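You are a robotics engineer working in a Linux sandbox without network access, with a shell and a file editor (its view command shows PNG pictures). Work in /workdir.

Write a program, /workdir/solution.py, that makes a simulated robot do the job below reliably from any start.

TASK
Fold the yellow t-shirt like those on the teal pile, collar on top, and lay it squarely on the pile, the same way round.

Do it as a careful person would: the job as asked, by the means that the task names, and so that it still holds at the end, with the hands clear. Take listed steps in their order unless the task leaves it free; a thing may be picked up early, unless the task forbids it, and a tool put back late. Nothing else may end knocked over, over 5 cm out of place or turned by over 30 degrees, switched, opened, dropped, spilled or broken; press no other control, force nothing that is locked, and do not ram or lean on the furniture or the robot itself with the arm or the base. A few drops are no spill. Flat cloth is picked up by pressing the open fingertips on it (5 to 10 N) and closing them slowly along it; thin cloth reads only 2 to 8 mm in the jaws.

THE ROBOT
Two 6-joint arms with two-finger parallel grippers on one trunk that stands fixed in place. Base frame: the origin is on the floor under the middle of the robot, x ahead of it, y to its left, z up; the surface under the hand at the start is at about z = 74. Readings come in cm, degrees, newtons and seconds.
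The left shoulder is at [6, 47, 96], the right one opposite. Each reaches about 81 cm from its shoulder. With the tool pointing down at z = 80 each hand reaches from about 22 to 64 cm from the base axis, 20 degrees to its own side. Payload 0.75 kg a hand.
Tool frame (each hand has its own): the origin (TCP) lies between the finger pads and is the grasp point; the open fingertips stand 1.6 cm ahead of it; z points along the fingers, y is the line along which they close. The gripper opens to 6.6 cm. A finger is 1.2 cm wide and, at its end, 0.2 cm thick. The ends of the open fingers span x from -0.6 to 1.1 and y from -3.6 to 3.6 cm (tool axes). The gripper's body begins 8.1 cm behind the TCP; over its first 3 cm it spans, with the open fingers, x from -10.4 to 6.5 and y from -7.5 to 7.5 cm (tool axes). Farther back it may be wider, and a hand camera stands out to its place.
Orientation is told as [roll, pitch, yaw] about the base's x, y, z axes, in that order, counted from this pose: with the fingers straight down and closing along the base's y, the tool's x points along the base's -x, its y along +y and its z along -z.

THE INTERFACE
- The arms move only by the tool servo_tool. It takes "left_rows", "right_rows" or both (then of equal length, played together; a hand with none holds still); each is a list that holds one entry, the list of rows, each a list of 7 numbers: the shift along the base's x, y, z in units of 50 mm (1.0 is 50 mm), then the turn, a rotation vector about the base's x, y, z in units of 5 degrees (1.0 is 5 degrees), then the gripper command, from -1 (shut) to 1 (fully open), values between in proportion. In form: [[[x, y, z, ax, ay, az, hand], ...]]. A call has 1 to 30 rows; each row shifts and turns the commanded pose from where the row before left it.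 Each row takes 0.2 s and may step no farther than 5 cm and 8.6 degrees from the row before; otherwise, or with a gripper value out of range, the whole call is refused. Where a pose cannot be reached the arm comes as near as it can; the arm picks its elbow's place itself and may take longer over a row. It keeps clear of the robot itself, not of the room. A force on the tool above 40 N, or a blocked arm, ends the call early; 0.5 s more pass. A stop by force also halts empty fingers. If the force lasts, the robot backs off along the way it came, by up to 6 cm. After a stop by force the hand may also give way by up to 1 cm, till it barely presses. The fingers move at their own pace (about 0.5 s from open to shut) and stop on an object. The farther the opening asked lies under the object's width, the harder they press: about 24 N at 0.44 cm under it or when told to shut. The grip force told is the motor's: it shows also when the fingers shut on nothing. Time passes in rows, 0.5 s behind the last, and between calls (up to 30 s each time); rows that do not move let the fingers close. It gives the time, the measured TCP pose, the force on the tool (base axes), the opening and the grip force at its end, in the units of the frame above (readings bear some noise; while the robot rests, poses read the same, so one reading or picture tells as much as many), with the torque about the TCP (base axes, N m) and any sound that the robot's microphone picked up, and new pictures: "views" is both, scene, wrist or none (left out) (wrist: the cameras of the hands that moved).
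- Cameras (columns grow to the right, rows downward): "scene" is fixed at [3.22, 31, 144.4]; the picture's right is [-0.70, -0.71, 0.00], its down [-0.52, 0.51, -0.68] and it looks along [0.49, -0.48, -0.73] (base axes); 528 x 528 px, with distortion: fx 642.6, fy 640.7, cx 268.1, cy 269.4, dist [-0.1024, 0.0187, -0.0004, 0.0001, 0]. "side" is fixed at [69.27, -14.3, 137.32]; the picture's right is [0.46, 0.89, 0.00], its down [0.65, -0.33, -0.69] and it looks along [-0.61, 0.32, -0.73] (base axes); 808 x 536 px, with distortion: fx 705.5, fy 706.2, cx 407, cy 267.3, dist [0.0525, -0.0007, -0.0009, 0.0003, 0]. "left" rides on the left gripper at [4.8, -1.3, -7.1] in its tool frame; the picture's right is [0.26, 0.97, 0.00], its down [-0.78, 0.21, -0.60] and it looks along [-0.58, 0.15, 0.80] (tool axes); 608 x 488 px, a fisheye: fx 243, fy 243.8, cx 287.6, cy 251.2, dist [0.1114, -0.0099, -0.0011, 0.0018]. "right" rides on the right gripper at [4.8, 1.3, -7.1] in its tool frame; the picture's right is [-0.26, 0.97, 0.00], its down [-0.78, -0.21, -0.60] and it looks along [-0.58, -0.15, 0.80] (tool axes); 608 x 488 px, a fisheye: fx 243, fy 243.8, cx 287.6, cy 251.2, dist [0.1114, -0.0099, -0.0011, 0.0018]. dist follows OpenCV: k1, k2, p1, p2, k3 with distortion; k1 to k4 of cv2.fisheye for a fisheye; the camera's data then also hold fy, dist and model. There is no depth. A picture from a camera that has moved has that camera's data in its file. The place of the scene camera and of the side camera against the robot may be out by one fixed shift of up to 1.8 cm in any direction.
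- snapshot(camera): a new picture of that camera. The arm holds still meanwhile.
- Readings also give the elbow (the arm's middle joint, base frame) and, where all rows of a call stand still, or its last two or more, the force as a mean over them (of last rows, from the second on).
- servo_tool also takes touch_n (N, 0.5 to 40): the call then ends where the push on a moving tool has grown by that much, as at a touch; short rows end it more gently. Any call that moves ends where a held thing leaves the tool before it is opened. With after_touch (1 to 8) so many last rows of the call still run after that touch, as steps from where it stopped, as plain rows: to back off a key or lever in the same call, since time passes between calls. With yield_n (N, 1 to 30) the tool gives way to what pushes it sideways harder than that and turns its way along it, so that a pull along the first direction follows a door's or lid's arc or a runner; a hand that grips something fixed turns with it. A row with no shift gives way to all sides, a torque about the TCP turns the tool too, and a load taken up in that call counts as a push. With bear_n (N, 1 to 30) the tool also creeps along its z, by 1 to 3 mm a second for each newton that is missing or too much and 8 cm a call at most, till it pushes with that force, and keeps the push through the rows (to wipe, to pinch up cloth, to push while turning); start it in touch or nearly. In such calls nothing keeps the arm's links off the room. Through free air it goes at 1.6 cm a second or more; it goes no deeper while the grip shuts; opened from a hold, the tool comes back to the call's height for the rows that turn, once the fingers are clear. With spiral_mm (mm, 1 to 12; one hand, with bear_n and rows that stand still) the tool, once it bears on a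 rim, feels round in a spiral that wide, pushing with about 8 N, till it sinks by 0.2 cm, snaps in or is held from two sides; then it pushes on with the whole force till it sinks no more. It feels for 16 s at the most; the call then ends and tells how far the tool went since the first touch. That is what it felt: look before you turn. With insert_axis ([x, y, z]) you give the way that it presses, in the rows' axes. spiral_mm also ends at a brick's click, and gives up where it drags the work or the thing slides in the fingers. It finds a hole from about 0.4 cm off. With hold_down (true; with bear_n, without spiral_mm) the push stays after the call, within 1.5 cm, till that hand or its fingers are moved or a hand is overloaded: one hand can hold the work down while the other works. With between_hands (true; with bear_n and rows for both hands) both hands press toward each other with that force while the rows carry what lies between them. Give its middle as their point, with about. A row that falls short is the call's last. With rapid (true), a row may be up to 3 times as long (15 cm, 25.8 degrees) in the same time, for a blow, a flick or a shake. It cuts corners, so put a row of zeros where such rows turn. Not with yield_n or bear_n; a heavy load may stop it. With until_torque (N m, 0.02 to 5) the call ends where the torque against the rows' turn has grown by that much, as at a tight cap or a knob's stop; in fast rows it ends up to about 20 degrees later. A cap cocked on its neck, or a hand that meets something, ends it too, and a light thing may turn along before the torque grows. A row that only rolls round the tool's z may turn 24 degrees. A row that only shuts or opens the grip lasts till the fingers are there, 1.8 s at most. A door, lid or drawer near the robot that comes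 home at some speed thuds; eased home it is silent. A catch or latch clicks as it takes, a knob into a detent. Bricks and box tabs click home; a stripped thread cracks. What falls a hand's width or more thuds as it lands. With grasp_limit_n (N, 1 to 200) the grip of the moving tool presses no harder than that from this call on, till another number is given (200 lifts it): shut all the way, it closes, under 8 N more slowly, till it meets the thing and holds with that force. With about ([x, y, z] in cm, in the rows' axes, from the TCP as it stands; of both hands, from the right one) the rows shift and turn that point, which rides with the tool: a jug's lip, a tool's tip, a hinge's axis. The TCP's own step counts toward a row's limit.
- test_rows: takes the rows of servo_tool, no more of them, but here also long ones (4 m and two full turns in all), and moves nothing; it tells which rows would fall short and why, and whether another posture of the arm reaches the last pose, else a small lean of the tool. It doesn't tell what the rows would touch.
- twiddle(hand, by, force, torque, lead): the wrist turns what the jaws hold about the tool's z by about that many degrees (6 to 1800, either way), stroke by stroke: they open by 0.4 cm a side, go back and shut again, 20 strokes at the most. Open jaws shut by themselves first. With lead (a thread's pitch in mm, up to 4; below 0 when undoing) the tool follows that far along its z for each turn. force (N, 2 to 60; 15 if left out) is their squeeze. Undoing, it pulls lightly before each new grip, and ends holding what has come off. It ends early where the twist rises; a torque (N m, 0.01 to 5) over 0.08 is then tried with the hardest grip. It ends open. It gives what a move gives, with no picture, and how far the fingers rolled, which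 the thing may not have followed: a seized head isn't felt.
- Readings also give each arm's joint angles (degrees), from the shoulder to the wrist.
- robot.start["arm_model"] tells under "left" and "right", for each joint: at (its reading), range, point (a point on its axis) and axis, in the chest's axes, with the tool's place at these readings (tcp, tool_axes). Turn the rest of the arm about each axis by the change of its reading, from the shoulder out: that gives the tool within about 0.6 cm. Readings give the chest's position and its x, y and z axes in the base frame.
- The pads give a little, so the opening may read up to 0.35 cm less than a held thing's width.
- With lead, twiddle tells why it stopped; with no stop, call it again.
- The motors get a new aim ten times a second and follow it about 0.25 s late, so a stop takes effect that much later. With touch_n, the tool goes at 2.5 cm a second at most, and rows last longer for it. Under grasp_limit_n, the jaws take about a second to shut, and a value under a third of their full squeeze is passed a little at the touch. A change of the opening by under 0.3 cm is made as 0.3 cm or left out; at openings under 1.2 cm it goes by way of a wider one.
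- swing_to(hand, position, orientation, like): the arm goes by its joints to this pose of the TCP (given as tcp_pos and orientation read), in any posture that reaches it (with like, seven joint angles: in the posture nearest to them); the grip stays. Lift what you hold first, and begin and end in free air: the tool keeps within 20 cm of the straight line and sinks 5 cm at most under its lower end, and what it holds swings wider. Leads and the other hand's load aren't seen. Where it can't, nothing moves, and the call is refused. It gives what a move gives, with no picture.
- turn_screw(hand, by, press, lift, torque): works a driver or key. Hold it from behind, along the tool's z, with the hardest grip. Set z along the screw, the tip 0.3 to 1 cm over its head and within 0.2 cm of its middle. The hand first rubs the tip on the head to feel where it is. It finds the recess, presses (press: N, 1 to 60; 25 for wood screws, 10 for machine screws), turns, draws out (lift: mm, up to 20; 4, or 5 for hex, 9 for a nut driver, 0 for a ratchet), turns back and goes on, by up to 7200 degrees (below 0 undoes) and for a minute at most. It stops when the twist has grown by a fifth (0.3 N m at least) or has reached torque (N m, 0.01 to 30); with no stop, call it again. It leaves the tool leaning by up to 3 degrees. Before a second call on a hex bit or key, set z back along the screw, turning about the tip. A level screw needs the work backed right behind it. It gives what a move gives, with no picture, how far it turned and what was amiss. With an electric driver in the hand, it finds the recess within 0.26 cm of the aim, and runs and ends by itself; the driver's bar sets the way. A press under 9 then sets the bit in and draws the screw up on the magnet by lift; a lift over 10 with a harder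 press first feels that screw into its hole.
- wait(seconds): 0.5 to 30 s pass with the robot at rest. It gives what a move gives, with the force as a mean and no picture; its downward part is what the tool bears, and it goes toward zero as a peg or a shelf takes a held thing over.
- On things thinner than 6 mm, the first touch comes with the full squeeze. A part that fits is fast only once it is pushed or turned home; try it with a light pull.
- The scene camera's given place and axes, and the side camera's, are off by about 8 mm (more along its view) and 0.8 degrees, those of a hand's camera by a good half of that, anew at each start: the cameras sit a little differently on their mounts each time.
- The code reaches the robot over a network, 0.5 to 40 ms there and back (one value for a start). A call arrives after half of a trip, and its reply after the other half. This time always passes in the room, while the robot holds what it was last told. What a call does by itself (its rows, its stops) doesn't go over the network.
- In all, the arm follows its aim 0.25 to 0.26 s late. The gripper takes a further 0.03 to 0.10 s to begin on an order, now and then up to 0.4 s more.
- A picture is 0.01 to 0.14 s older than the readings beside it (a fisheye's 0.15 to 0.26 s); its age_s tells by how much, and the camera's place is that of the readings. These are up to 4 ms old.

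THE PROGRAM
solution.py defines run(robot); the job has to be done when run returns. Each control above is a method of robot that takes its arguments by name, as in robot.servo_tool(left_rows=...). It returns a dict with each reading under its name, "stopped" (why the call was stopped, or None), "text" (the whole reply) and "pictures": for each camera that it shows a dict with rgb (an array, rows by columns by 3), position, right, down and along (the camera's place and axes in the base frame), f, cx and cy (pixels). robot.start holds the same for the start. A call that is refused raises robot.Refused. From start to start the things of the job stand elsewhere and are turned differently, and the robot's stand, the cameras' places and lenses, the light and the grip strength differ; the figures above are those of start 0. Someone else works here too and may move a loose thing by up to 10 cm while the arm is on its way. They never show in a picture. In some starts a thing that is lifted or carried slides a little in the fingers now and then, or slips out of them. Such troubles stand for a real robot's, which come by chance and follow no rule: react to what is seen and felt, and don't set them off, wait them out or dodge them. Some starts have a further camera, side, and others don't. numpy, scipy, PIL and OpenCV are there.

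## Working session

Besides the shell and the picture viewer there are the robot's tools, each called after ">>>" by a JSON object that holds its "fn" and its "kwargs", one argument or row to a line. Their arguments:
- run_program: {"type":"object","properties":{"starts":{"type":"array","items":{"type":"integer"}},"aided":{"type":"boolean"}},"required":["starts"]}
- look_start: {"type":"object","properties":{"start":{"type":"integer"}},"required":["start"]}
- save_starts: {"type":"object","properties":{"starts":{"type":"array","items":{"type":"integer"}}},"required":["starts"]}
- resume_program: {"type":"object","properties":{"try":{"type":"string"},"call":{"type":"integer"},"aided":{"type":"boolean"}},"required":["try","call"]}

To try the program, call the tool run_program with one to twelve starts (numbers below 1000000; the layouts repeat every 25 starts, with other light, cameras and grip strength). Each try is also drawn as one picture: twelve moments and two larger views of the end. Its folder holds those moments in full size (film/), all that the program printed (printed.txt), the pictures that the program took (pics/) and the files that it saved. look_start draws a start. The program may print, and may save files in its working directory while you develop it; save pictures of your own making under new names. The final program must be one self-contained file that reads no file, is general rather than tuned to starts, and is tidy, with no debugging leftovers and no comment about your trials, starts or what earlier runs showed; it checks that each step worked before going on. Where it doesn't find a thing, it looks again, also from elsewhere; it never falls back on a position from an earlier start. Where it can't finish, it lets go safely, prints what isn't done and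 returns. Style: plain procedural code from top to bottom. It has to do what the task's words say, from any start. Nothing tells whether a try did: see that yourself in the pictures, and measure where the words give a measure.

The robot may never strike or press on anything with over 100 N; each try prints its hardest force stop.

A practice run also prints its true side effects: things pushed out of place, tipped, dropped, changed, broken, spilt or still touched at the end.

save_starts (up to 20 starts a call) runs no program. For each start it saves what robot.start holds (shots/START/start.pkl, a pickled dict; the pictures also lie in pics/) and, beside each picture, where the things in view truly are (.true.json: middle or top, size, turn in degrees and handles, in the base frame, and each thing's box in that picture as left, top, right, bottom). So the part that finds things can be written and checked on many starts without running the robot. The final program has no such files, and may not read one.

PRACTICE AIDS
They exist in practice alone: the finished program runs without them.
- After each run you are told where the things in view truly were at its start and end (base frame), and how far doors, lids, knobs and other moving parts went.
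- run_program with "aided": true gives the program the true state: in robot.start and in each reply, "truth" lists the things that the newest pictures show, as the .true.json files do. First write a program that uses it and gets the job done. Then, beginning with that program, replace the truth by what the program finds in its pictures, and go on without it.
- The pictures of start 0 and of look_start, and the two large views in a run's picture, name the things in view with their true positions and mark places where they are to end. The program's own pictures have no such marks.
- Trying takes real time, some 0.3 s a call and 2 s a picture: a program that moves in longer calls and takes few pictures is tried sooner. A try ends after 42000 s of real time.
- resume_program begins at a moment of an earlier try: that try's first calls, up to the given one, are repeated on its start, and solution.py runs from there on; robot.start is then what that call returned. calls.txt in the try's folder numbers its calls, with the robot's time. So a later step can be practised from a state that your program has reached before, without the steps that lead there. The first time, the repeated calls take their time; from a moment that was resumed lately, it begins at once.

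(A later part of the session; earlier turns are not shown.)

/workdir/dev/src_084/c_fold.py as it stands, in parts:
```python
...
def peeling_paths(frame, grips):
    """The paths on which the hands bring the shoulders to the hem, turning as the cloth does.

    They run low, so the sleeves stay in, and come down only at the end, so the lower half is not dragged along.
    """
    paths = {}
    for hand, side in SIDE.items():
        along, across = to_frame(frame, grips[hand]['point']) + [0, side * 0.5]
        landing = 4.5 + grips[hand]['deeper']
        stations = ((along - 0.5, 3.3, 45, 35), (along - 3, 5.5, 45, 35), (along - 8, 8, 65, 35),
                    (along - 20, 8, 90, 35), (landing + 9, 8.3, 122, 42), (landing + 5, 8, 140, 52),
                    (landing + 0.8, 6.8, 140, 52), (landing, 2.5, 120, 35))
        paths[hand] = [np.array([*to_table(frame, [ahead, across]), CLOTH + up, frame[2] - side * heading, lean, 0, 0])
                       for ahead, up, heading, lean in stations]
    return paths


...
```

```bash
cd /workdir; for f in dev/build.sh dev/replay.py dev/show.py dev/grid.py dev/t41.py dev/hems.py; do echo "=== $f"; cat $f; done; ls runs | tail -12
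```

```text
=== dev/build.sh
#!/bin/sh
# build.sh overlay.py : dev build;  build.sh : final build
cd /workdir; cat src/[a-z]_*.py > solution.py
[ -n "$1" ] && cat dev/hooks.py "$1" >> solution.py
python3 -c "import ast;ast.parse(open('/workdir/solution.py').read())" && wc -l solution.py
=== dev/replay.py
"""replay.py RUN starts...: calibrated top views of a clean run (needs save_starts for those starts)."""
import sys, os, glob, json, pickle
from PIL import Image
exec(''.join(open(f).read() for f in sorted(glob.glob('/workdir/src/*.py'))))
H = open('/workdir/dev/hooks.py').read(); exec(H[H.index('def top_view'):H.index('import json')])
np.set_printoptions(precision=1, suppress=True, linewidth=200)
def load(run, s):
    d = f'/workdir/runs/{run}_start{s}'; start = pickle.load(open(f'/workdir/shots/{s}/start.pkl', 'rb'))
    rig = {'now': start, **{h: make_arm(start, h) for h in HANDS}}; mount = {}; views = []; J = {h: read_joints(start, h) for h in HANDS}
    for h in HANDS:
        p = start['pictures'][h]; tcp, tool = read_pose(start, h)
        mount[h] = (np.array(p['position']) - tcp) @ tool, np.array([p['right'], p['down'], p['along']]) @ tool
    for f in sorted(glob.glob(d + '/pics/*.json')):
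        n, h = os.path.basename(f)[:-5].split('_')
        if int(n) == 0 or h not in HANDS: continue
        p = json.load(open(f)); p['rgb'] = np.array(Image.open(f[:-4] + 'png').convert('RGB'))
        T = Rotation.from_matrix(np.array([p['right'], p['down'], p['along']]).T @ mount[h][1]).as_matrix(); P = np.array(p['position']) - T @ mount[h][0]
        j = read_joints(start, h)
        for _ in range(80):
            tcp, tool, axes, motion = chain(rig[h], j); miss = np.r_[P - tcp, 20 * np.radians(turn_between(tool, T))]
            if np.abs(miss).max() < 0.002: break
            S = np.r_[motion.T, 20 * axes.T]; st = np.degrees(np.linalg.solve(S.T @ S + 0.5 * np.eye(6), S.T @ miss)); j = j + st * min(1, 10 / np.abs(st).max())
        r = {h + '_tcp_pos': P, h + '_orientation': Rotation.from_matrix(T @ DOWN).as_euler('xyz', degrees=True), h + '_joint angles': np.insert(j, 2, 0)}
        v = make_view(rig, h, p, r); v['n'] = int(n); v['tip'] = P + TIP * T[:, 2]; views.append(v)
    c = d + '/calib.pkl'
    if not os.path.exists(c):
        sv = views[:12]; out = calibrate(rig, sv, rough_frame(patch_of(rig, sv, 'yellow', CLOTH), shirt_outline(HALF_SHIRT), range(-180, 180, 5)))
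        pickle.dump((out, {h: rig[h]['flaws'] for h in HANDS}), open(c, 'wb'))
    out, fl = pickle.load(open(c, 'rb'))
    for h in HANDS: rig[h]['flaws'] = fl[h]
    groups, i, V = [], 0, views[12:]
    while i < len(V):
        hs = ''.join(v['hand'][0] if v['tip'][2] > 93.5 else '.' for v in V[i:i + 4])
        k = 4 if hs == 'lrlr' else 3 if hs[:3] == 'rrr' else 1
        groups.append(V[i:i + k]); i += k
    return d, rig, out, views, groups
def upright(rig, g, frame, z, name, w=28, l=28, polys=()):
    c = np.round(frame[:2]); R = max(w, l) * .72
    im = top_view(rig, g, '/tmp/tv%d' % os.getpid(), z=z, xr=(c[0] - R, c[0] + R), yr=(c[1] - R, c[1] + R), s=14, polys=polys)
    cen = np.array([R - (frame[1] - c[1]), R - (frame[0] - c[0])]) * 14; M = cv2.getRotationMatrix2D(tuple(cen), -frame[2], 1); M[:, 2] += np.array([w, l]) * 7 - cen
    cv2.imwrite(name, cv2.warpAffine(im, M, (w * 14, l * 14), flags=cv2.INTER_CUBIC))
if __name__ == '__main__':
    for s in sys.argv[2:]:
        d, rig, out, views, groups = load(sys.argv[1], s); pile = None; k = {}; line = []; guess = 180
        def name(t):
            k[t] = k.get(t, 0) + 1; return f'{d}/v_{t}{k[t]}.png'
        for g in groups:
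            if len(g) == 1: line.append(f"{g[0]['n']}{g[0]['hand'][0]}"); continue
            if len(g) == 4:
                patch = patch_of(rig, g, 'yellow', CLOTH); area = len(patch) / 4
                if area > 600:
                    t = 'flat' if area > 1450 else 'half' if area > 1000 else 'strip'; line.append(t)
                    upright(rig, g, np.array([45, patch[:, 1].mean(), 0]), CLOTH + .3, name(t), 28 if t == 'strip' else 56, 56)
                else:
                    p = locate_packet(rig, g, TABLE, {'frame': [0, 0, guess], 'size': np.array([22, 19.])}); guess = 50
                    upright(rig, g, p['frame'], TABLE + 1, name('packet')); line.append(f"packet{p['frame']}{p['size']}")
            else:
                patch = patch_of(rig, g, 'teal', PILE_EDGE)
                if patch is not None and len(patch) > 1300:
                    m, size, a = cv2.minAreaRect(patch.astype(np.float32)); a = (a + 90 * (size[0] < size[1]) + 90) % 180 - 90
                    pile = fit_box(*edge_points(rig, g, 'teal', PILE_EDGE), collar_shape, [*m, a], sorted(size, reverse=True)); line.append(f"pile{pile['frame'].round()}"); ang = pile['frame'][2]
                else:
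                    p = locate_packet(rig, g, PILE_TOP, {'frame': [0, 0, ang], 'size': np.array([22, 19.])}); first = 'load' not in k
                    if first: ang = pickle.load(open('/workdir/dev/layouts.pkl', 'rb'))[int(s) % 25][1][2]
                    upright(rig, g, pile['frame'] if first else p['frame'], PILE_TOP + 1, name('load'), 32, 32, [to_table(pile['frame'], rectangle([22.9, 18.9]))] if first else [])
                    line.append(f"load{p['frame'].round()}" + (f"{p['size']} rel{to_frame(pile['frame'], p['frame'][:2])}" if first else ''))
        print(s, round(out[2], 1), re.sub(r' +', ' ', ' '.join(line)).replace('. ', ' ').replace('.]', ']').replace('[ ', '['))
=== dev/show.py
"""show.py RUN names(comma; glob, last match) starts... -> /tmp/m.png"""
import sys, cv2, glob, numpy as np
r, names, S = sys.argv[1], sys.argv[2].split(','), sys.argv[3:]; w = min(1800 // len(S), 440); rows = []
for n in names:
    ims = [cv2.imread(f[-1]) if f else None for f in (sorted(glob.glob(f'/workdir/runs/{r}_start{s}/v_{n}.png')) for s in S)]
    sh = next(i for i in ims if i is not None).shape; h = int(w * sh[0] / sh[1]); out = []
    for s, im in zip(S, ims):
        im = np.zeros((h, w, 3), np.uint8) if im is None else cv2.resize(im, (w, h), interpolation=cv2.INTER_AREA); cv2.putText(im, s, (3, h - 6), 0, .6, (0, 0, 255), 2); out.append(im)
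    rows.append(np.hstack(out))
cv2.imwrite('/tmp/m.png', np.vstack(rows))
=== dev/grid.py
import cv2, glob, sys, numpy as np
ims=[]
for s in sys.argv[2:]:
    im=cv2.imread(sorted(glob.glob(f'/workdir/runs/{sys.argv[1]}_start{s}/v_load*.png'))[-1])[42:238,50:400]
    im=cv2.resize(im,None,fx=2,fy=2,interpolation=cv2.INTER_CUBIC)
    for k in range(15):
        for x in range(0,im.shape[1],28): cv2.circle(im,(x,k*28),1,(255,0,0),-1)
        cv2.putText(im,str(k),(2,k*28+5),0,.5,(255,0,0),1)
    cv2.putText(im,s,(30,22),0,.8,(0,0,255),2); ims.append(im)
cv2.imwrite('/tmp/m.png',np.vstack([np.hstack(ims[i:i+2]) for i in range(0,len(ims),2)]))
=== dev/t41.py
import sys; sys.path.insert(0,'/workdir/dev')
from replay import *
for d in sys.argv[1:]:
    run, s = os.path.basename(d).split('_start')
    d, rig, out, views, groups = load(run, s)
    four = [(i, g, patch_of(rig, g, 'yellow', CLOTH)) for i, g in enumerate(groups) if len(g) == 4]
    i, g, patch = [f for f in four if 600 < len(f[2]) / 4 <= 1000][-1]
    shirt = {'flat': out[1], 'half': out[1], 'folds': {1: np.full(3, 9.2), -1: np.full(3, 9.2)}}
    shirt.update(locate_shirt(rig, g, shirt, np.array([23.5, patch[:, 1].mean(), 0])))
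    grips = shoulder_grips(shirt); al = []
    for (v,), grip in zip(groups[i + 1:i + 3], grips.values()):
        for angle, dist in grip['edges']:
            grip['point'] = edge_near(rig, [v], grip['point'] + dist * direction(angle), direction(angle), CLOTH + .3) - dist * direction(angle)
        al.append(to_frame(shirt['frame'], grip['point']))
    p = locate_packet(rig, [f for f in four if f[0] > i][0][1], TABLE, {'frame': [0, 0, 180], 'size': np.array([22, 19.])})
    L = float(re.search(r'to ([\d.]+) x', open(d + '/printed.txt').read()).group(1))
    al = np.array(al)
    print(s, *np.round([L, p['size'][0], to_frame(shirt['frame'], p['frame'][:2])[0] - p['size'][0] / 2, shirt['frame'][0], shirt['half'][6, 0], al[:, 0].mean(), np.abs(al[:, 1]).mean(), shirt['folds'][1][0] + shirt['folds'][-1][0], shirt['frame'][2]], 2))
=== dev/hems.py
import sys, cv2, numpy as np, glob, re
r=sys.argv[1]; S=sys.argv[2:]; rows=[]
for s in S:
    L=open(f'runs/{r}_start{s}/log.txt').read(); out=[]
    for name in ('top1_1','top2_1'):
        m=re.search(r'FIT '+name+r' \[\s*(\S+)\s+(\S+)\s+([^\]\s]+)',L)
        im=cv2.imread(f'runs/{r}_start{s}/{name}.png')
        if im is None or not m: out.append(np.zeros((260,400,3),np.uint8)); continue
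        x,y=float(m[1]),float(m[2]); y1=18 if name=='top2_1' else 34
        M=np.array([[1,0,-((y1-y-12.5)*12)],[0,1,-((70-x-14.25)*12)]])*4/3
        o=cv2.warpAffine(im,M,(400,260),flags=cv2.INTER_CUBIC); cv2.putText(o,f'{s} {name} x{x}',(3,16),0,.55,(0,0,255),2); out.append(o)
    rows.append(np.hstack(out))
if len(rows)%2: rows.append(rows[0]*0)
cv2.imwrite('/tmp/m.png',np.vstack([np.hstack(rows[i:i+2]) for i in range(0,len(rows),2)]))
088_start150321
088_start248813
088_start31423
088_start333319
088_start412610
088_start505118
088_start640022
088_start718904
088_start77207
088_start802217
088_start873412
088_start999901
```

```bash
cd /workdir && python3 dev/show.py 088 'strip*,packet1,packet2,load1' 31423 77207 412610 150321 999901 && cp /tmp/m.png /tmp/m1.png; ls runs/088_start412610; cat runs/088_start412610/printed.txt; cat runs/088_start412610/calls.txt | cut -c1-140 | sed -n 100,150p
```

```text
calib.pkl
calls.txt
film
film.png
pics
printed.txt
solution.py
v_flat1.png
v_flat2.png
v_flat3.png
v_half1.png
v_half2.png
v_load1.png
v_load2.png
v_load3.png
v_packet1.png
v_packet2.png
v_strip1.png
The shirt is folded to 22.1 x 19.1 cm and lies on the pile, turned by -0 degrees, its edges within 0.4 cm of the pile's.
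100 123.1 s servo_tool
101 128.2 s servo_tool
102 129.1 s servo_tool
103 132.3 s servo_tool
104 133.6 s servo_tool
105 135.8 s servo_tool
106 138.9 s servo_tool
107 140.2 s servo_tool
108 140.3 s snapshot
109 140.3 s snapshot
110 142.3 s servo_tool
111 142.4 s snapshot
112 142.4 s snapshot
113 145.0 s servo_tool
114 145.1 s snapshot
115 145.2 s snapshot
116 146.5 s servo_tool
117 147.5 s servo_tool
118 149.0 s servo_tool
119 150.9 s servo_tool
120 152.4 s servo_tool
121 157.0 s servo_tool
122 159.0 s servo_tool
123 160.9 s servo_tool
124 164.9 s servo_tool
125 166.4 s servo_tool
126 166.4 s snapshot
127 166.5 s snapshot
128 168.1 s servo_tool
129 168.1 s snapshot
130 168.2 s snapshot
131 171.1 s servo_tool
132 172.3 s servo_tool
133 173.2 s servo_tool
134 174.7 s servo_tool
135 179.6 s servo_tool
136 181.2 s servo_tool
137 185.6 s servo_tool
138 187.3 s servo_tool
139 187.3 s snapshot
140 187.4 s snapshot
141 189.6 s servo_tool
142 189.6 s snapshot
143 189.7 s snapshot
144 192.0 s servo_tool
145 195.4 s servo_tool
146 195.4 s snapshot
147 198.2 s servo_tool
148 198.2 s snapshot
149 200.6 s servo_tool
150 200.6 s snapshot
```

View /tmp/m1.png

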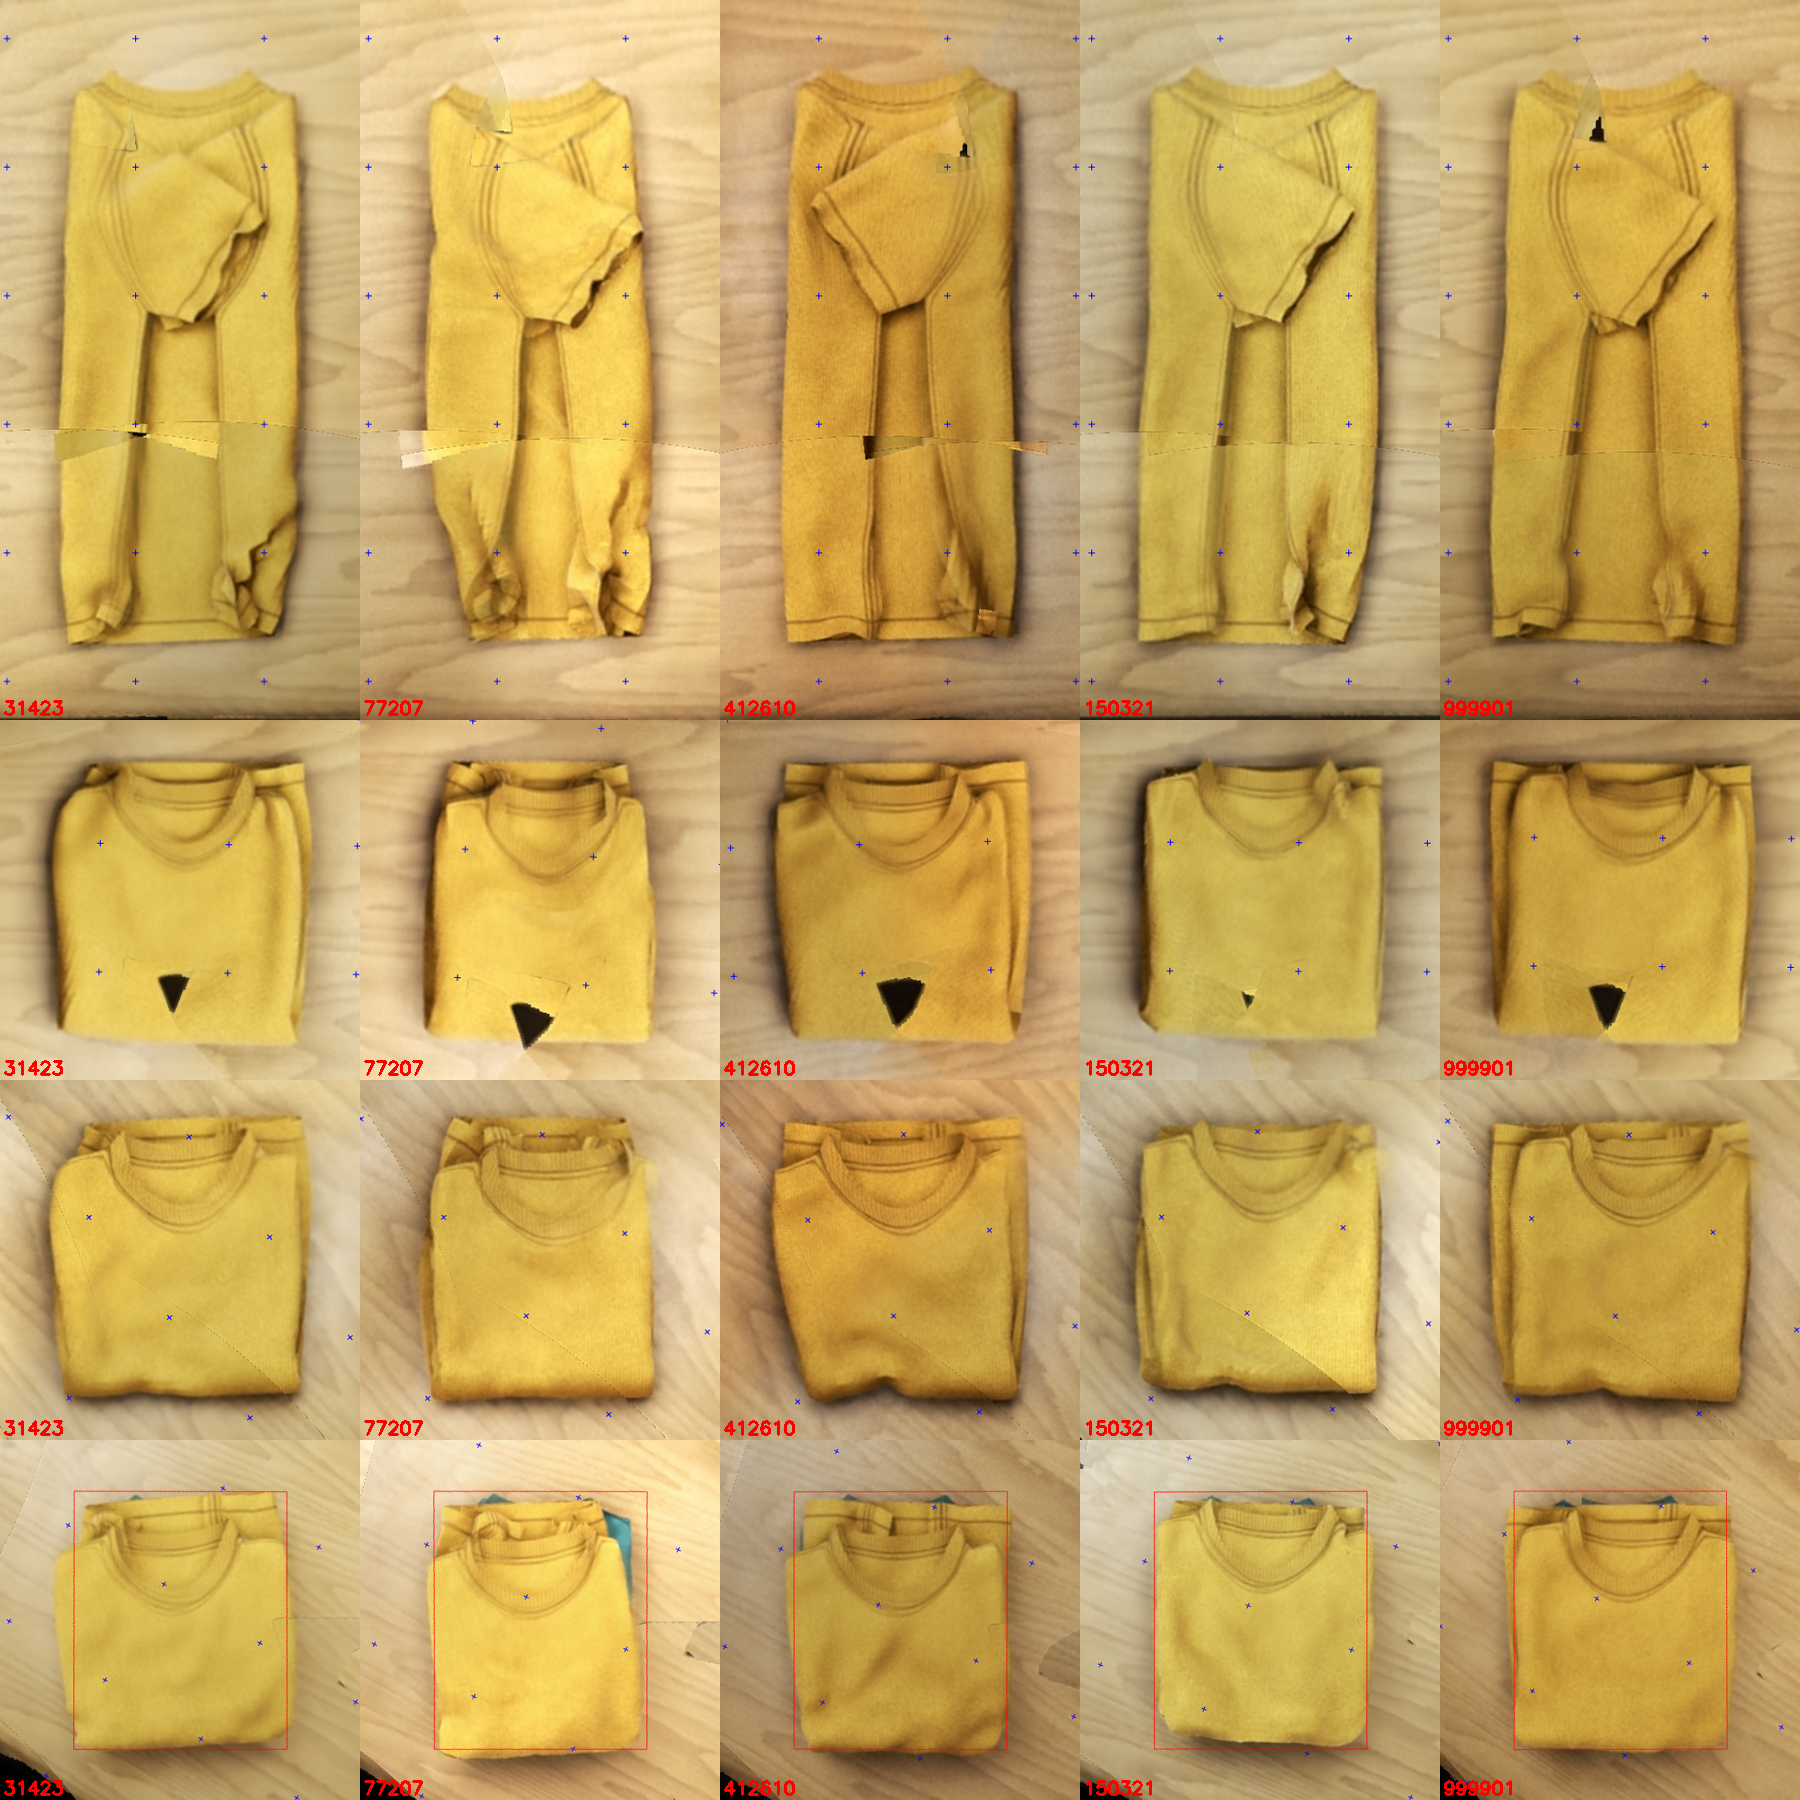

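```bash
cd /workdir && ls shots/412610 shots/412610/pics; cat shots/412610/pics/*scene.true.json | head -c 3500; echo; ls runs/066_start800 | head -40; tail -12 runs/066_start800/log.txt | cut -c1-900; cat runs/08[468]_start*/printed.txt | grep folded | awk '{print $6}' | sort -n | uniq -c
```

```text
shots/412610:
pics
start.pkl

shots/412610/pics:
000_left.json
000_left.png
000_left.true.json
000_right.json
000_right.png
000_right.true.json
000_scene.json
000_scene.png
000_scene.true.json
000_side.json
000_side.png
000_side.true.json
{"time_s": 0.0, "things": [{"name": "yellow t-shirt", "centre": [42.5, -1.2, 74.2], "corners": [[53.8, 24.1, 74.3], [19.2, 15.3, 74.2], [19.5, -18.0, 74.2], [54.2, -26.3, 74.3]], "top_z": 74.8, "own_corners": [[19.5, -18.0, 74.2], [19.2, 15.3, 74.2], [53.8, 24.1, 74.3], [54.2, -26.3, 74.3]], "lies_open": 1.0, "neck": [62.8, -1.1, 74.2], "box": [-7, 257, 383, 543]}, {"name": "folded teal t-shirt", "centre": [29.7, -39.9, 77.1], "size": [18.9, 22.9, 2.1], "yaw": -88.0, "tilt": 0, "foot_top_z": [76.1, 78.2], "box": [336, 219, 502, 328]}, {"name": "folded teal t-shirt", "centre": [30.9, -40.6, 75.0], "size": [18.9, 22.9, 2.1], "yaw": -90.0, "tilt": 0, "foot_top_z": [73.8, 76.2], "box": [334, 262, 446, 336]}]}
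calls.txt
end1.pkl
end1.png
end2.pkl
end2.png
end3.pkl
end3.png
film
film.png
log.txt
packet1.pkl
packet1.png
packet2.pkl
packet2.png
pics
printed.txt
solution.py
top0_1.pkl
top0_1.png
top0_2.pkl
top0_2.png
top1_1.pkl
top1_1.png
top1_2.pkl
top1_2.png
top2_1.pkl
top2_1.png
#216 t=320.7 real=2508 r [ 34.7 -31.5  81.2 -86.5  20.    0.    6.6] d=[-0.2 -0.2 -0.2] F=[0.1, -0.7, -2.9] o=6.54 g=0.1 
#217 t=321.6 real=2509 r [ 34.7 -31.5  87.  -86.5  20.    0.    6.6] d=[0.1 0.1 0.1] F=[-0.2, -0.7, -3.3] o=6.54 g=0.0 
#218 t=322.3 real=2509 l [36.  23.  95.   0.   0.   0.   6.6] d=[-0.   0.1 -0.1] F=[-5.0, 5.1, -2.1] o=6.36 g=0.0 
#219 t=325.6 real=2512 r [ 34.5 -42.6  98.    0.   -5.    0.    6.6] d=[-0.1 -0.   0.1] F=[-5.0, 0.4, -3.1] o=6.54 g=0.1 
#221 t=328.4 real=2515 r [ 36.5 -39.8  98.  -70.   -5.    0.    6.6] d=[ 0.   0.  -0.1] F=[-4.3, -1.3, -1.0] o=6.54 g=0.1 
#223 t=330.9 real=2517 r [  39.4  -40.3   98.  -130.    -5.     0.     6.6] d=[ 0.1 -0.4 -0.1] F=[-5.2, -2.0, -1.1] o=6.54 g=0.1 
PACKET end3 {'frame': array([ 37.15, -42.51,   0.25]), 'size': array([21.21, 18.16]), 'miss': np.float64(0.5491693364774851)}
SAVED end3 call 224
  truth end3 225 {'centre': [35.4, -42.2, 79.4], 'top_z': 81.8, 'own_corners': [[46.7, -38.9, 79.6], [47.1, -45.4, 79.6], [34.8, -38.4, 78.9], [37.1, -48.6, 79.6]], 'lies_open': 0.26, 'neck': [45.4, -41.7, 79.2]}
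  teal [([36.9, -42.1], 0.0), ([38.0, -42.2], -1.0)]
#226 t=335.3 real=2522 l [36.  23.  95.   0.   0.   0.   6.6] d=[ 0.3 -0.1 -0.1] F=[5.1, -4.6, 0.5] o=6.36 g=0.1 
#226 t=335.3 real=2522 r [ 36.  -23.   95.    0.    0.    0.    6.6] d=[-0.1  0.1 -0. ] F=[-3.9, -3.0, -0.1] o=6.54 g=0.1 
      1 21.0
      4 21.3
      3 21.4
      7 21.5
      2 21.6
      2 21.7
      3 21.8
      5 21.9
      5 22.0
      1 22.1
      3 22.3
```

```bash
cd /workdir && cat dev/hooks.py; cat src/a_arm.py | head -30
```

```text
# ======== DEV HOOKS ========
import os, time, pickle, glob, sys
np.set_printoptions(precision=2, suppress=True, linewidth=200)
T0 = time.time(); CALLS = [0]
def variant(): return int(os.getcwd().split('start')[-1].split('_')[0])
def log(*a):
    with open('log.txt', 'a') as f: print(*a, file=f)
class Spy:
    def __init__(s, robot): s.r = robot; s.start = robot.start; s.Refused = robot.Refused; s.truth = robot.start.get('truth')
    def __getattr__(s, n):
        f = getattr(s.r, n)
        def g(**k):
            CALLS[0] += 1; r = f(**k)
            if r.get('pictures') and r.get('truth'): s.truth = r['truth']
            return r
        return g
_play = play; _follow = follow
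def tell(rig, hands, o=''):
    r = rig['now']
    for h in hands:
        pl = rig[h]['place']
        log(f"#{CALLS[0]} t={r['time']:.1f} real={time.time()-T0:.0f} {h[0]} {np.round(pl,1)} d={np.round(fingertips(rig,h)-pl[:3],1)} F={r[h+'_ft_force']} o={r[h+'_opening']} g={r[h+'_grip_force']} {o}")
def play(rig, rows, **o):
    n = _play(rig, rows, **o); r = rig['now']
    if o: tell(rig, rows, 'bear')
    odd = [l for l in r['text'].split('\n') if not l.startswith(('time', 'left_', 'right_', 'chest', 'truth')) and 'allow a turn' not in l]
    if odd or r['stopped']: log('   TEXT', CALLS[0], n, r['stopped'], ' / '.join(odd)[:260])
    return n
def follow(rig, paths, pace, **o):
    n = _follow(rig, paths, pace, **o); tell(rig, paths); return n
def save(rig, name, **extra):
    pickle.dump(dict(rig={k: v for k, v in rig.items() if k != 'robot'}, call=CALLS[0], **extra), open(name + '.pkl', 'wb')); log('SAVED', name, 'call', CALLS[0])
def restore(robot, folder, name):
    d = pickle.load(open(f'/workdir/runs/{folder}/{name}.pkl', 'rb')); rig = d['rig']; rig['robot'] = Spy(robot); CALLS[0] = d['call']; return rig, d
def watch(rig, tag=''):
    r = rig['robot'].snapshot(camera='scene')
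    for t in r.get('truth') or []:
        if 'yellow' in t['name']: log('  truth', tag, CALLS[0], {k: v for k, v in t.items() if k not in ('box', 'name', 'corners')})
    log('  teal', [(t['centre'][:2], (t['yaw'] + 180) % 180 - 90) for t in r.get('truth') or [] if 'teal' in t['name']])
def top_view(rig, views, name, z=CLOTH, xr=(12, 75), yr=(-62, 42), s=10, polys=()):
    xs = xr[1] - (np.arange(int((xr[1]-xr[0])*s))+.5)/s; ys = yr[1] - (np.arange(int((yr[1]-yr[0])*s))+.5)/s
    G = np.stack(np.meshgrid(xs, ys, [z], indexing='ij'), -1)[:, :, 0]; acc = np.zeros(G.shape); W = np.zeros(G.shape[:2]) + 1e-30
    for v in views:
        px = pixels_of(rig, v, G); o = camera_pose(rig, v)[0]; d = np.linalg.norm(G - o, axis=2)
        ok = cv2.erode(cv2.morphologyEx((v['yellow'] | v['wood'] | v['teal']).astype(np.uint8), cv2.MORPH_CLOSE, np.ones((7, 7), np.uint8)), np.ones((5, 5), np.uint8))
        w = (cv2.remap(ok, px, None, cv2.INTER_NEAREST) + 1e-9) * ((o[2]-z) / d / d * 20) ** 12
        acc += w[..., None] * cv2.remap(np.ascontiguousarray(v['picture']['rgb']), px, None, cv2.INTER_CUBIC); W += w
    im = np.ascontiguousarray((acc / W[..., None]).clip(0, 255).astype(np.uint8)[..., ::-1])
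    for x in range(int(np.ceil(xr[0]/10))*10, int(xr[1])+1, 10):
        for y in range(int(np.ceil(yr[0]/10))*10, int(yr[1])+1, 10): cv2.drawMarker(im, (int((yr[1]-y)*s), int((xr[1]-x)*s)), (255, 0, 0), 0, 7)
        cv2.putText(im, str(x), (2, int((xr[1]-x)*s)), 0, .45, (255, 0, 0), 1)
    for y in range(int(np.ceil(yr[0]/10))*10, int(yr[1])+1, 10): cv2.putText(im, str(y), (int((yr[1]-y)*s), 12), 0, .45, (255, 0, 0), 1)
    for P in polys: cv2.polylines(im, [np.round(np.c_[(yr[1]-P[:, 1])*s, (xr[1]-P[:, 0])*s]).astype(np.int32)], True, (0, 0, 255), 1)
    cv2.imwrite(name + '.png', im); return im
import json
def runno(): return int(os.getcwd().split('/')[-1].split('_')[0])
def true_pile():
    for cam in ('scene', 'right', 'side'):
        try: t = json.load(open(f'/workdir/shots/{variant() % 25}/pics/000_{cam}.true.json'))['things']
        except FileNotFoundError: continue
        for a in t:
            if 'teal' in a['name'] and a['centre'][2] > 76: return np.array([*a['centre'][:2], (a['yaw'] + 180) % 180 - 90])
COUNT = {}
def nth(name):
    COUNT[name] = COUNT.get(name, 0) + 1; return f'{name}{COUNT[name]}'
_relocate = relocate; _pinch = pinch; _locate_packet = locate_packet; _locate_pile = locate_pile; _slide = slide_shirt
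_locate_shirt = locate_shirt; _lies = lies_as_seen; _push = push_along; _survey = survey; _run = run
def locate_shirt(*a):
    r = _locate_shirt(*a); log('fit miss', round(r['miss'], 1), 'length', round(r['half'][6, 0], 1)); return r
def lies_as_seen(rig, views, colour, outline, height, leeway):
    points, grain = edge_points(rig, views, colour, height); near = grain < 0.22
    ok = _lies(rig, views, colour, outline, height, leeway); log('LIES', colour, ok, near.sum(), np.percentile(np.abs(beyond(outline, points[near])), [50, 60, 80]) if near.any() else ''); return ok
_edge = edge_near
def edge_near(rig, views, point, outward, height):
    e = _edge(rig, views, point, outward, height); log('  edge', views[0]['hand'][0], round(bearing(outward)), round((e - point) @ outward, 1)); return e
def push_along(rig, stroke, pile):
    log('STROKE', stroke['frames'][0], stroke['frames'][-1], round(stroke['strain'], 2), stroke['tips'][0], round(stroke['headings'][0])); _push(rig, stroke, pile)
def relocate(rig, shirt):
    views = _relocate(rig, shirt); name = nth('top%d_' % len(shirt['folds']))
    top_view(rig, views, name, xr=(14, 70), yr=(-20, 18) if len(shirt['folds']) == 2 else (-34, 34), s=12, z=CLOTH + .2 * len(shirt['folds']), polys=[shirt['outline']])
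    log('FIT', name, shirt['frame'], shirt['folds']); save(rig, name, shirt=shirt, views=views, pile=dict(PILE)); return views
def pinch(rig, places, points):
    _pinch(rig, places, points); log('HELD', {h: (rig['now'][h + '_opening'], np.round(points[h], 1).tolist()) for h in places})
def peek(rig, tag, hands=()):
    for cam in ('side', 'scene', *hands):
        try: im = rig['robot'].snapshot(camera=cam)['pictures'][cam]['rgb']
        except rig['robot'].Refused: continue
        cv2.imwrite(f'peek_{tag}_{cam}.jpg', np.ascontiguousarray(im[..., ::-1]))
_let_go = let_go
def let_go(rig, pushes):
    if 'home' in PILEREF.get('p', {}): watch(rig, 'held')
    _let_go(rig, pushes)
PILEREF = {}
_fop = fold_onto_pile
def fold_onto_pile(rig, pile):
    PILEREF['p'] = pile; _fop(rig, pile)
def slide_shirt(rig, shirt, goal):
    log('SLIDE', shirt['frame'], goal); _slide(rig, shirt, goal)
PILE = {}
def locate_pile(rig, spot):
    p = _locate_pile(rig, spot); PILE.update(p); log('PILE', p, 'true', true_pile()); watch(rig); return p
def locate_packet(rig, views, level, guess):
    p = _locate_packet(rig, views, level, guess); name = nth('packet' if level == TABLE else 'end')
    if p is None: log('PACKET none'); return p
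    c = np.round(p['frame'][:2]); first = name == 'end1'
    log('PACKET', name, p, *(['rel', to_frame(PILE['frame'], p['frame'][:2]), round(p['frame'][2] - PILE['frame'][2], 1)] if first else []))
    top_view(rig, views, name, xr=(c[0] - 18, c[0] + 18), yr=(c[1] - 18, c[1] + 18), s=12, z=level + PACKET_EDGE, polys=[to_table(PILE['frame'], rectangle([22.9, 18.9]))] if first else [to_table(p['frame'], rectangle(p['size']))])
    save(rig, name, views=views, packet=p, pile=dict(PILE), shirt=SHIRT); watch(rig, name); return p
SHIRT = {}
def survey(rig):
    shirt, views = _survey(rig); SHIRT.update(shirt); log('calib', shirt['frame']); return SHIRT, views
V = {}
def run(robot):
    import builtins
    globals().update(V.get(variant(), {}))
    globals()['print'] = lambda *a, **k: builtins.print(*a, **k) if k else (builtins.print(*a), log('TROUBLE', *a))
    _run(Spy(robot))
_follow_pile = follow_pile
def follow_pile(rig, pile):
    old = pile['frame'].copy(); r = _follow_pile(rig, pile); PILE.update(frame=pile['frame']); log('FOLLOW', to_frame(old, pile['frame'][:2])); watch(rig, 'high'); return r
def from_clean(robot, run, s):
    d = f'/workdir/runs/{run}_start{s}'; start = pickle.load(open(f'/workdir/shots/{s}/start.pkl', 'rb')); out, fl = pickle.load(open(d + '/calib.pkl', 'rb'))
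    rig = {'robot': Spy(robot), **{h: make_arm(start, h) for h in HANDS}}; rig['now'] = rig['robot'].wait(seconds=0.5)
    for h in HANDS:
        rig[h]['flaws'] = fl[h]; a = Rotation.from_matrix(read_pose(rig['now'], h)[1] @ DOWN).as_euler('ZYX', degrees=True)
        rig[h]['place'] = np.r_[fingertips(rig, h), a * [1, -1, 1], FULL_OPENING]
        for f in sorted(glob.glob(d + f'/pics/*_{h}.png'))[1:6]: colour_masks(cv2.imread(f)[..., ::-1], rig[h]['yellow limits'])
    return rig, out
"""Fold the yellow t-shirt like those on the teal pile and lay it on the pile.

Lengths are in cm and angles in degrees. A hand's place is seven numbers: the fingertips' x, y, z,
the heading, the lean of the fingers towards it, their tilt along the closing line, and the opening.
"""
import re

import cv2
import numpy as np
from scipy.optimize import least_squares
from scipy.spatial.transform import Rotation

HANDS = ('left', 'right')
SIDE = {'left': 1, 'right': -1}
TABLE = 74.0
FULL_OPENING = 6.6
TIP = 1.6                      # fingertips ahead of the TCP
WRIST = 21.6                   # wrist centre behind the fingertips
WRIST_REACH = 58.0             # of the wrist centre from the shoulder
ARM_LENGTH = 60.6
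LOWEST_UPPER_ARM = 12.5
MOST_LEAN = 47
DOWN = np.diag([-1.0, 1.0, -1.0])
JOINTS = [0, 1, 3, 4, 5, 6]    # the readings that belong to a joint
DROOP = np.array([0.0, 0.45, 0.35, 0.0, 0.0, 0.0])       # a joint settles this far past its command
FRICTION = np.array([0.12, 1.0, 0.55, 0.2, 0.3, 0.0])    # and trails it by this much
# Spread of an arm's flaws: camera turn (3) and shift (3), joint offsets (6), sag of three joints.
FLAW_SPREAD = np.array([0.5] * 3 + [0.6] * 3 + [1.5] * 3 + [3.0] * 3 + [1.0] * 3)
```

```bash
cd /workdir && sed -i 's/landing = 4.5 + /landing = 4.1 + /' src/c_fold.py && dev/build.sh && diff -r src dev/src_084; mkdir -p dev/src_090 && cp src/*.py dev/src_090/ && md5sum solution.py
```

```text
1305 solution.py
diff -r src/c_fold.py dev/src_084/c_fold.py
428c428
<         landing = 4.1 + grips[hand]['deeper']
---
>         landing = 4.5 + grips[hand]['deeper']
41d3038b3c0c734b555eb52837f3d81c  solution.py
```

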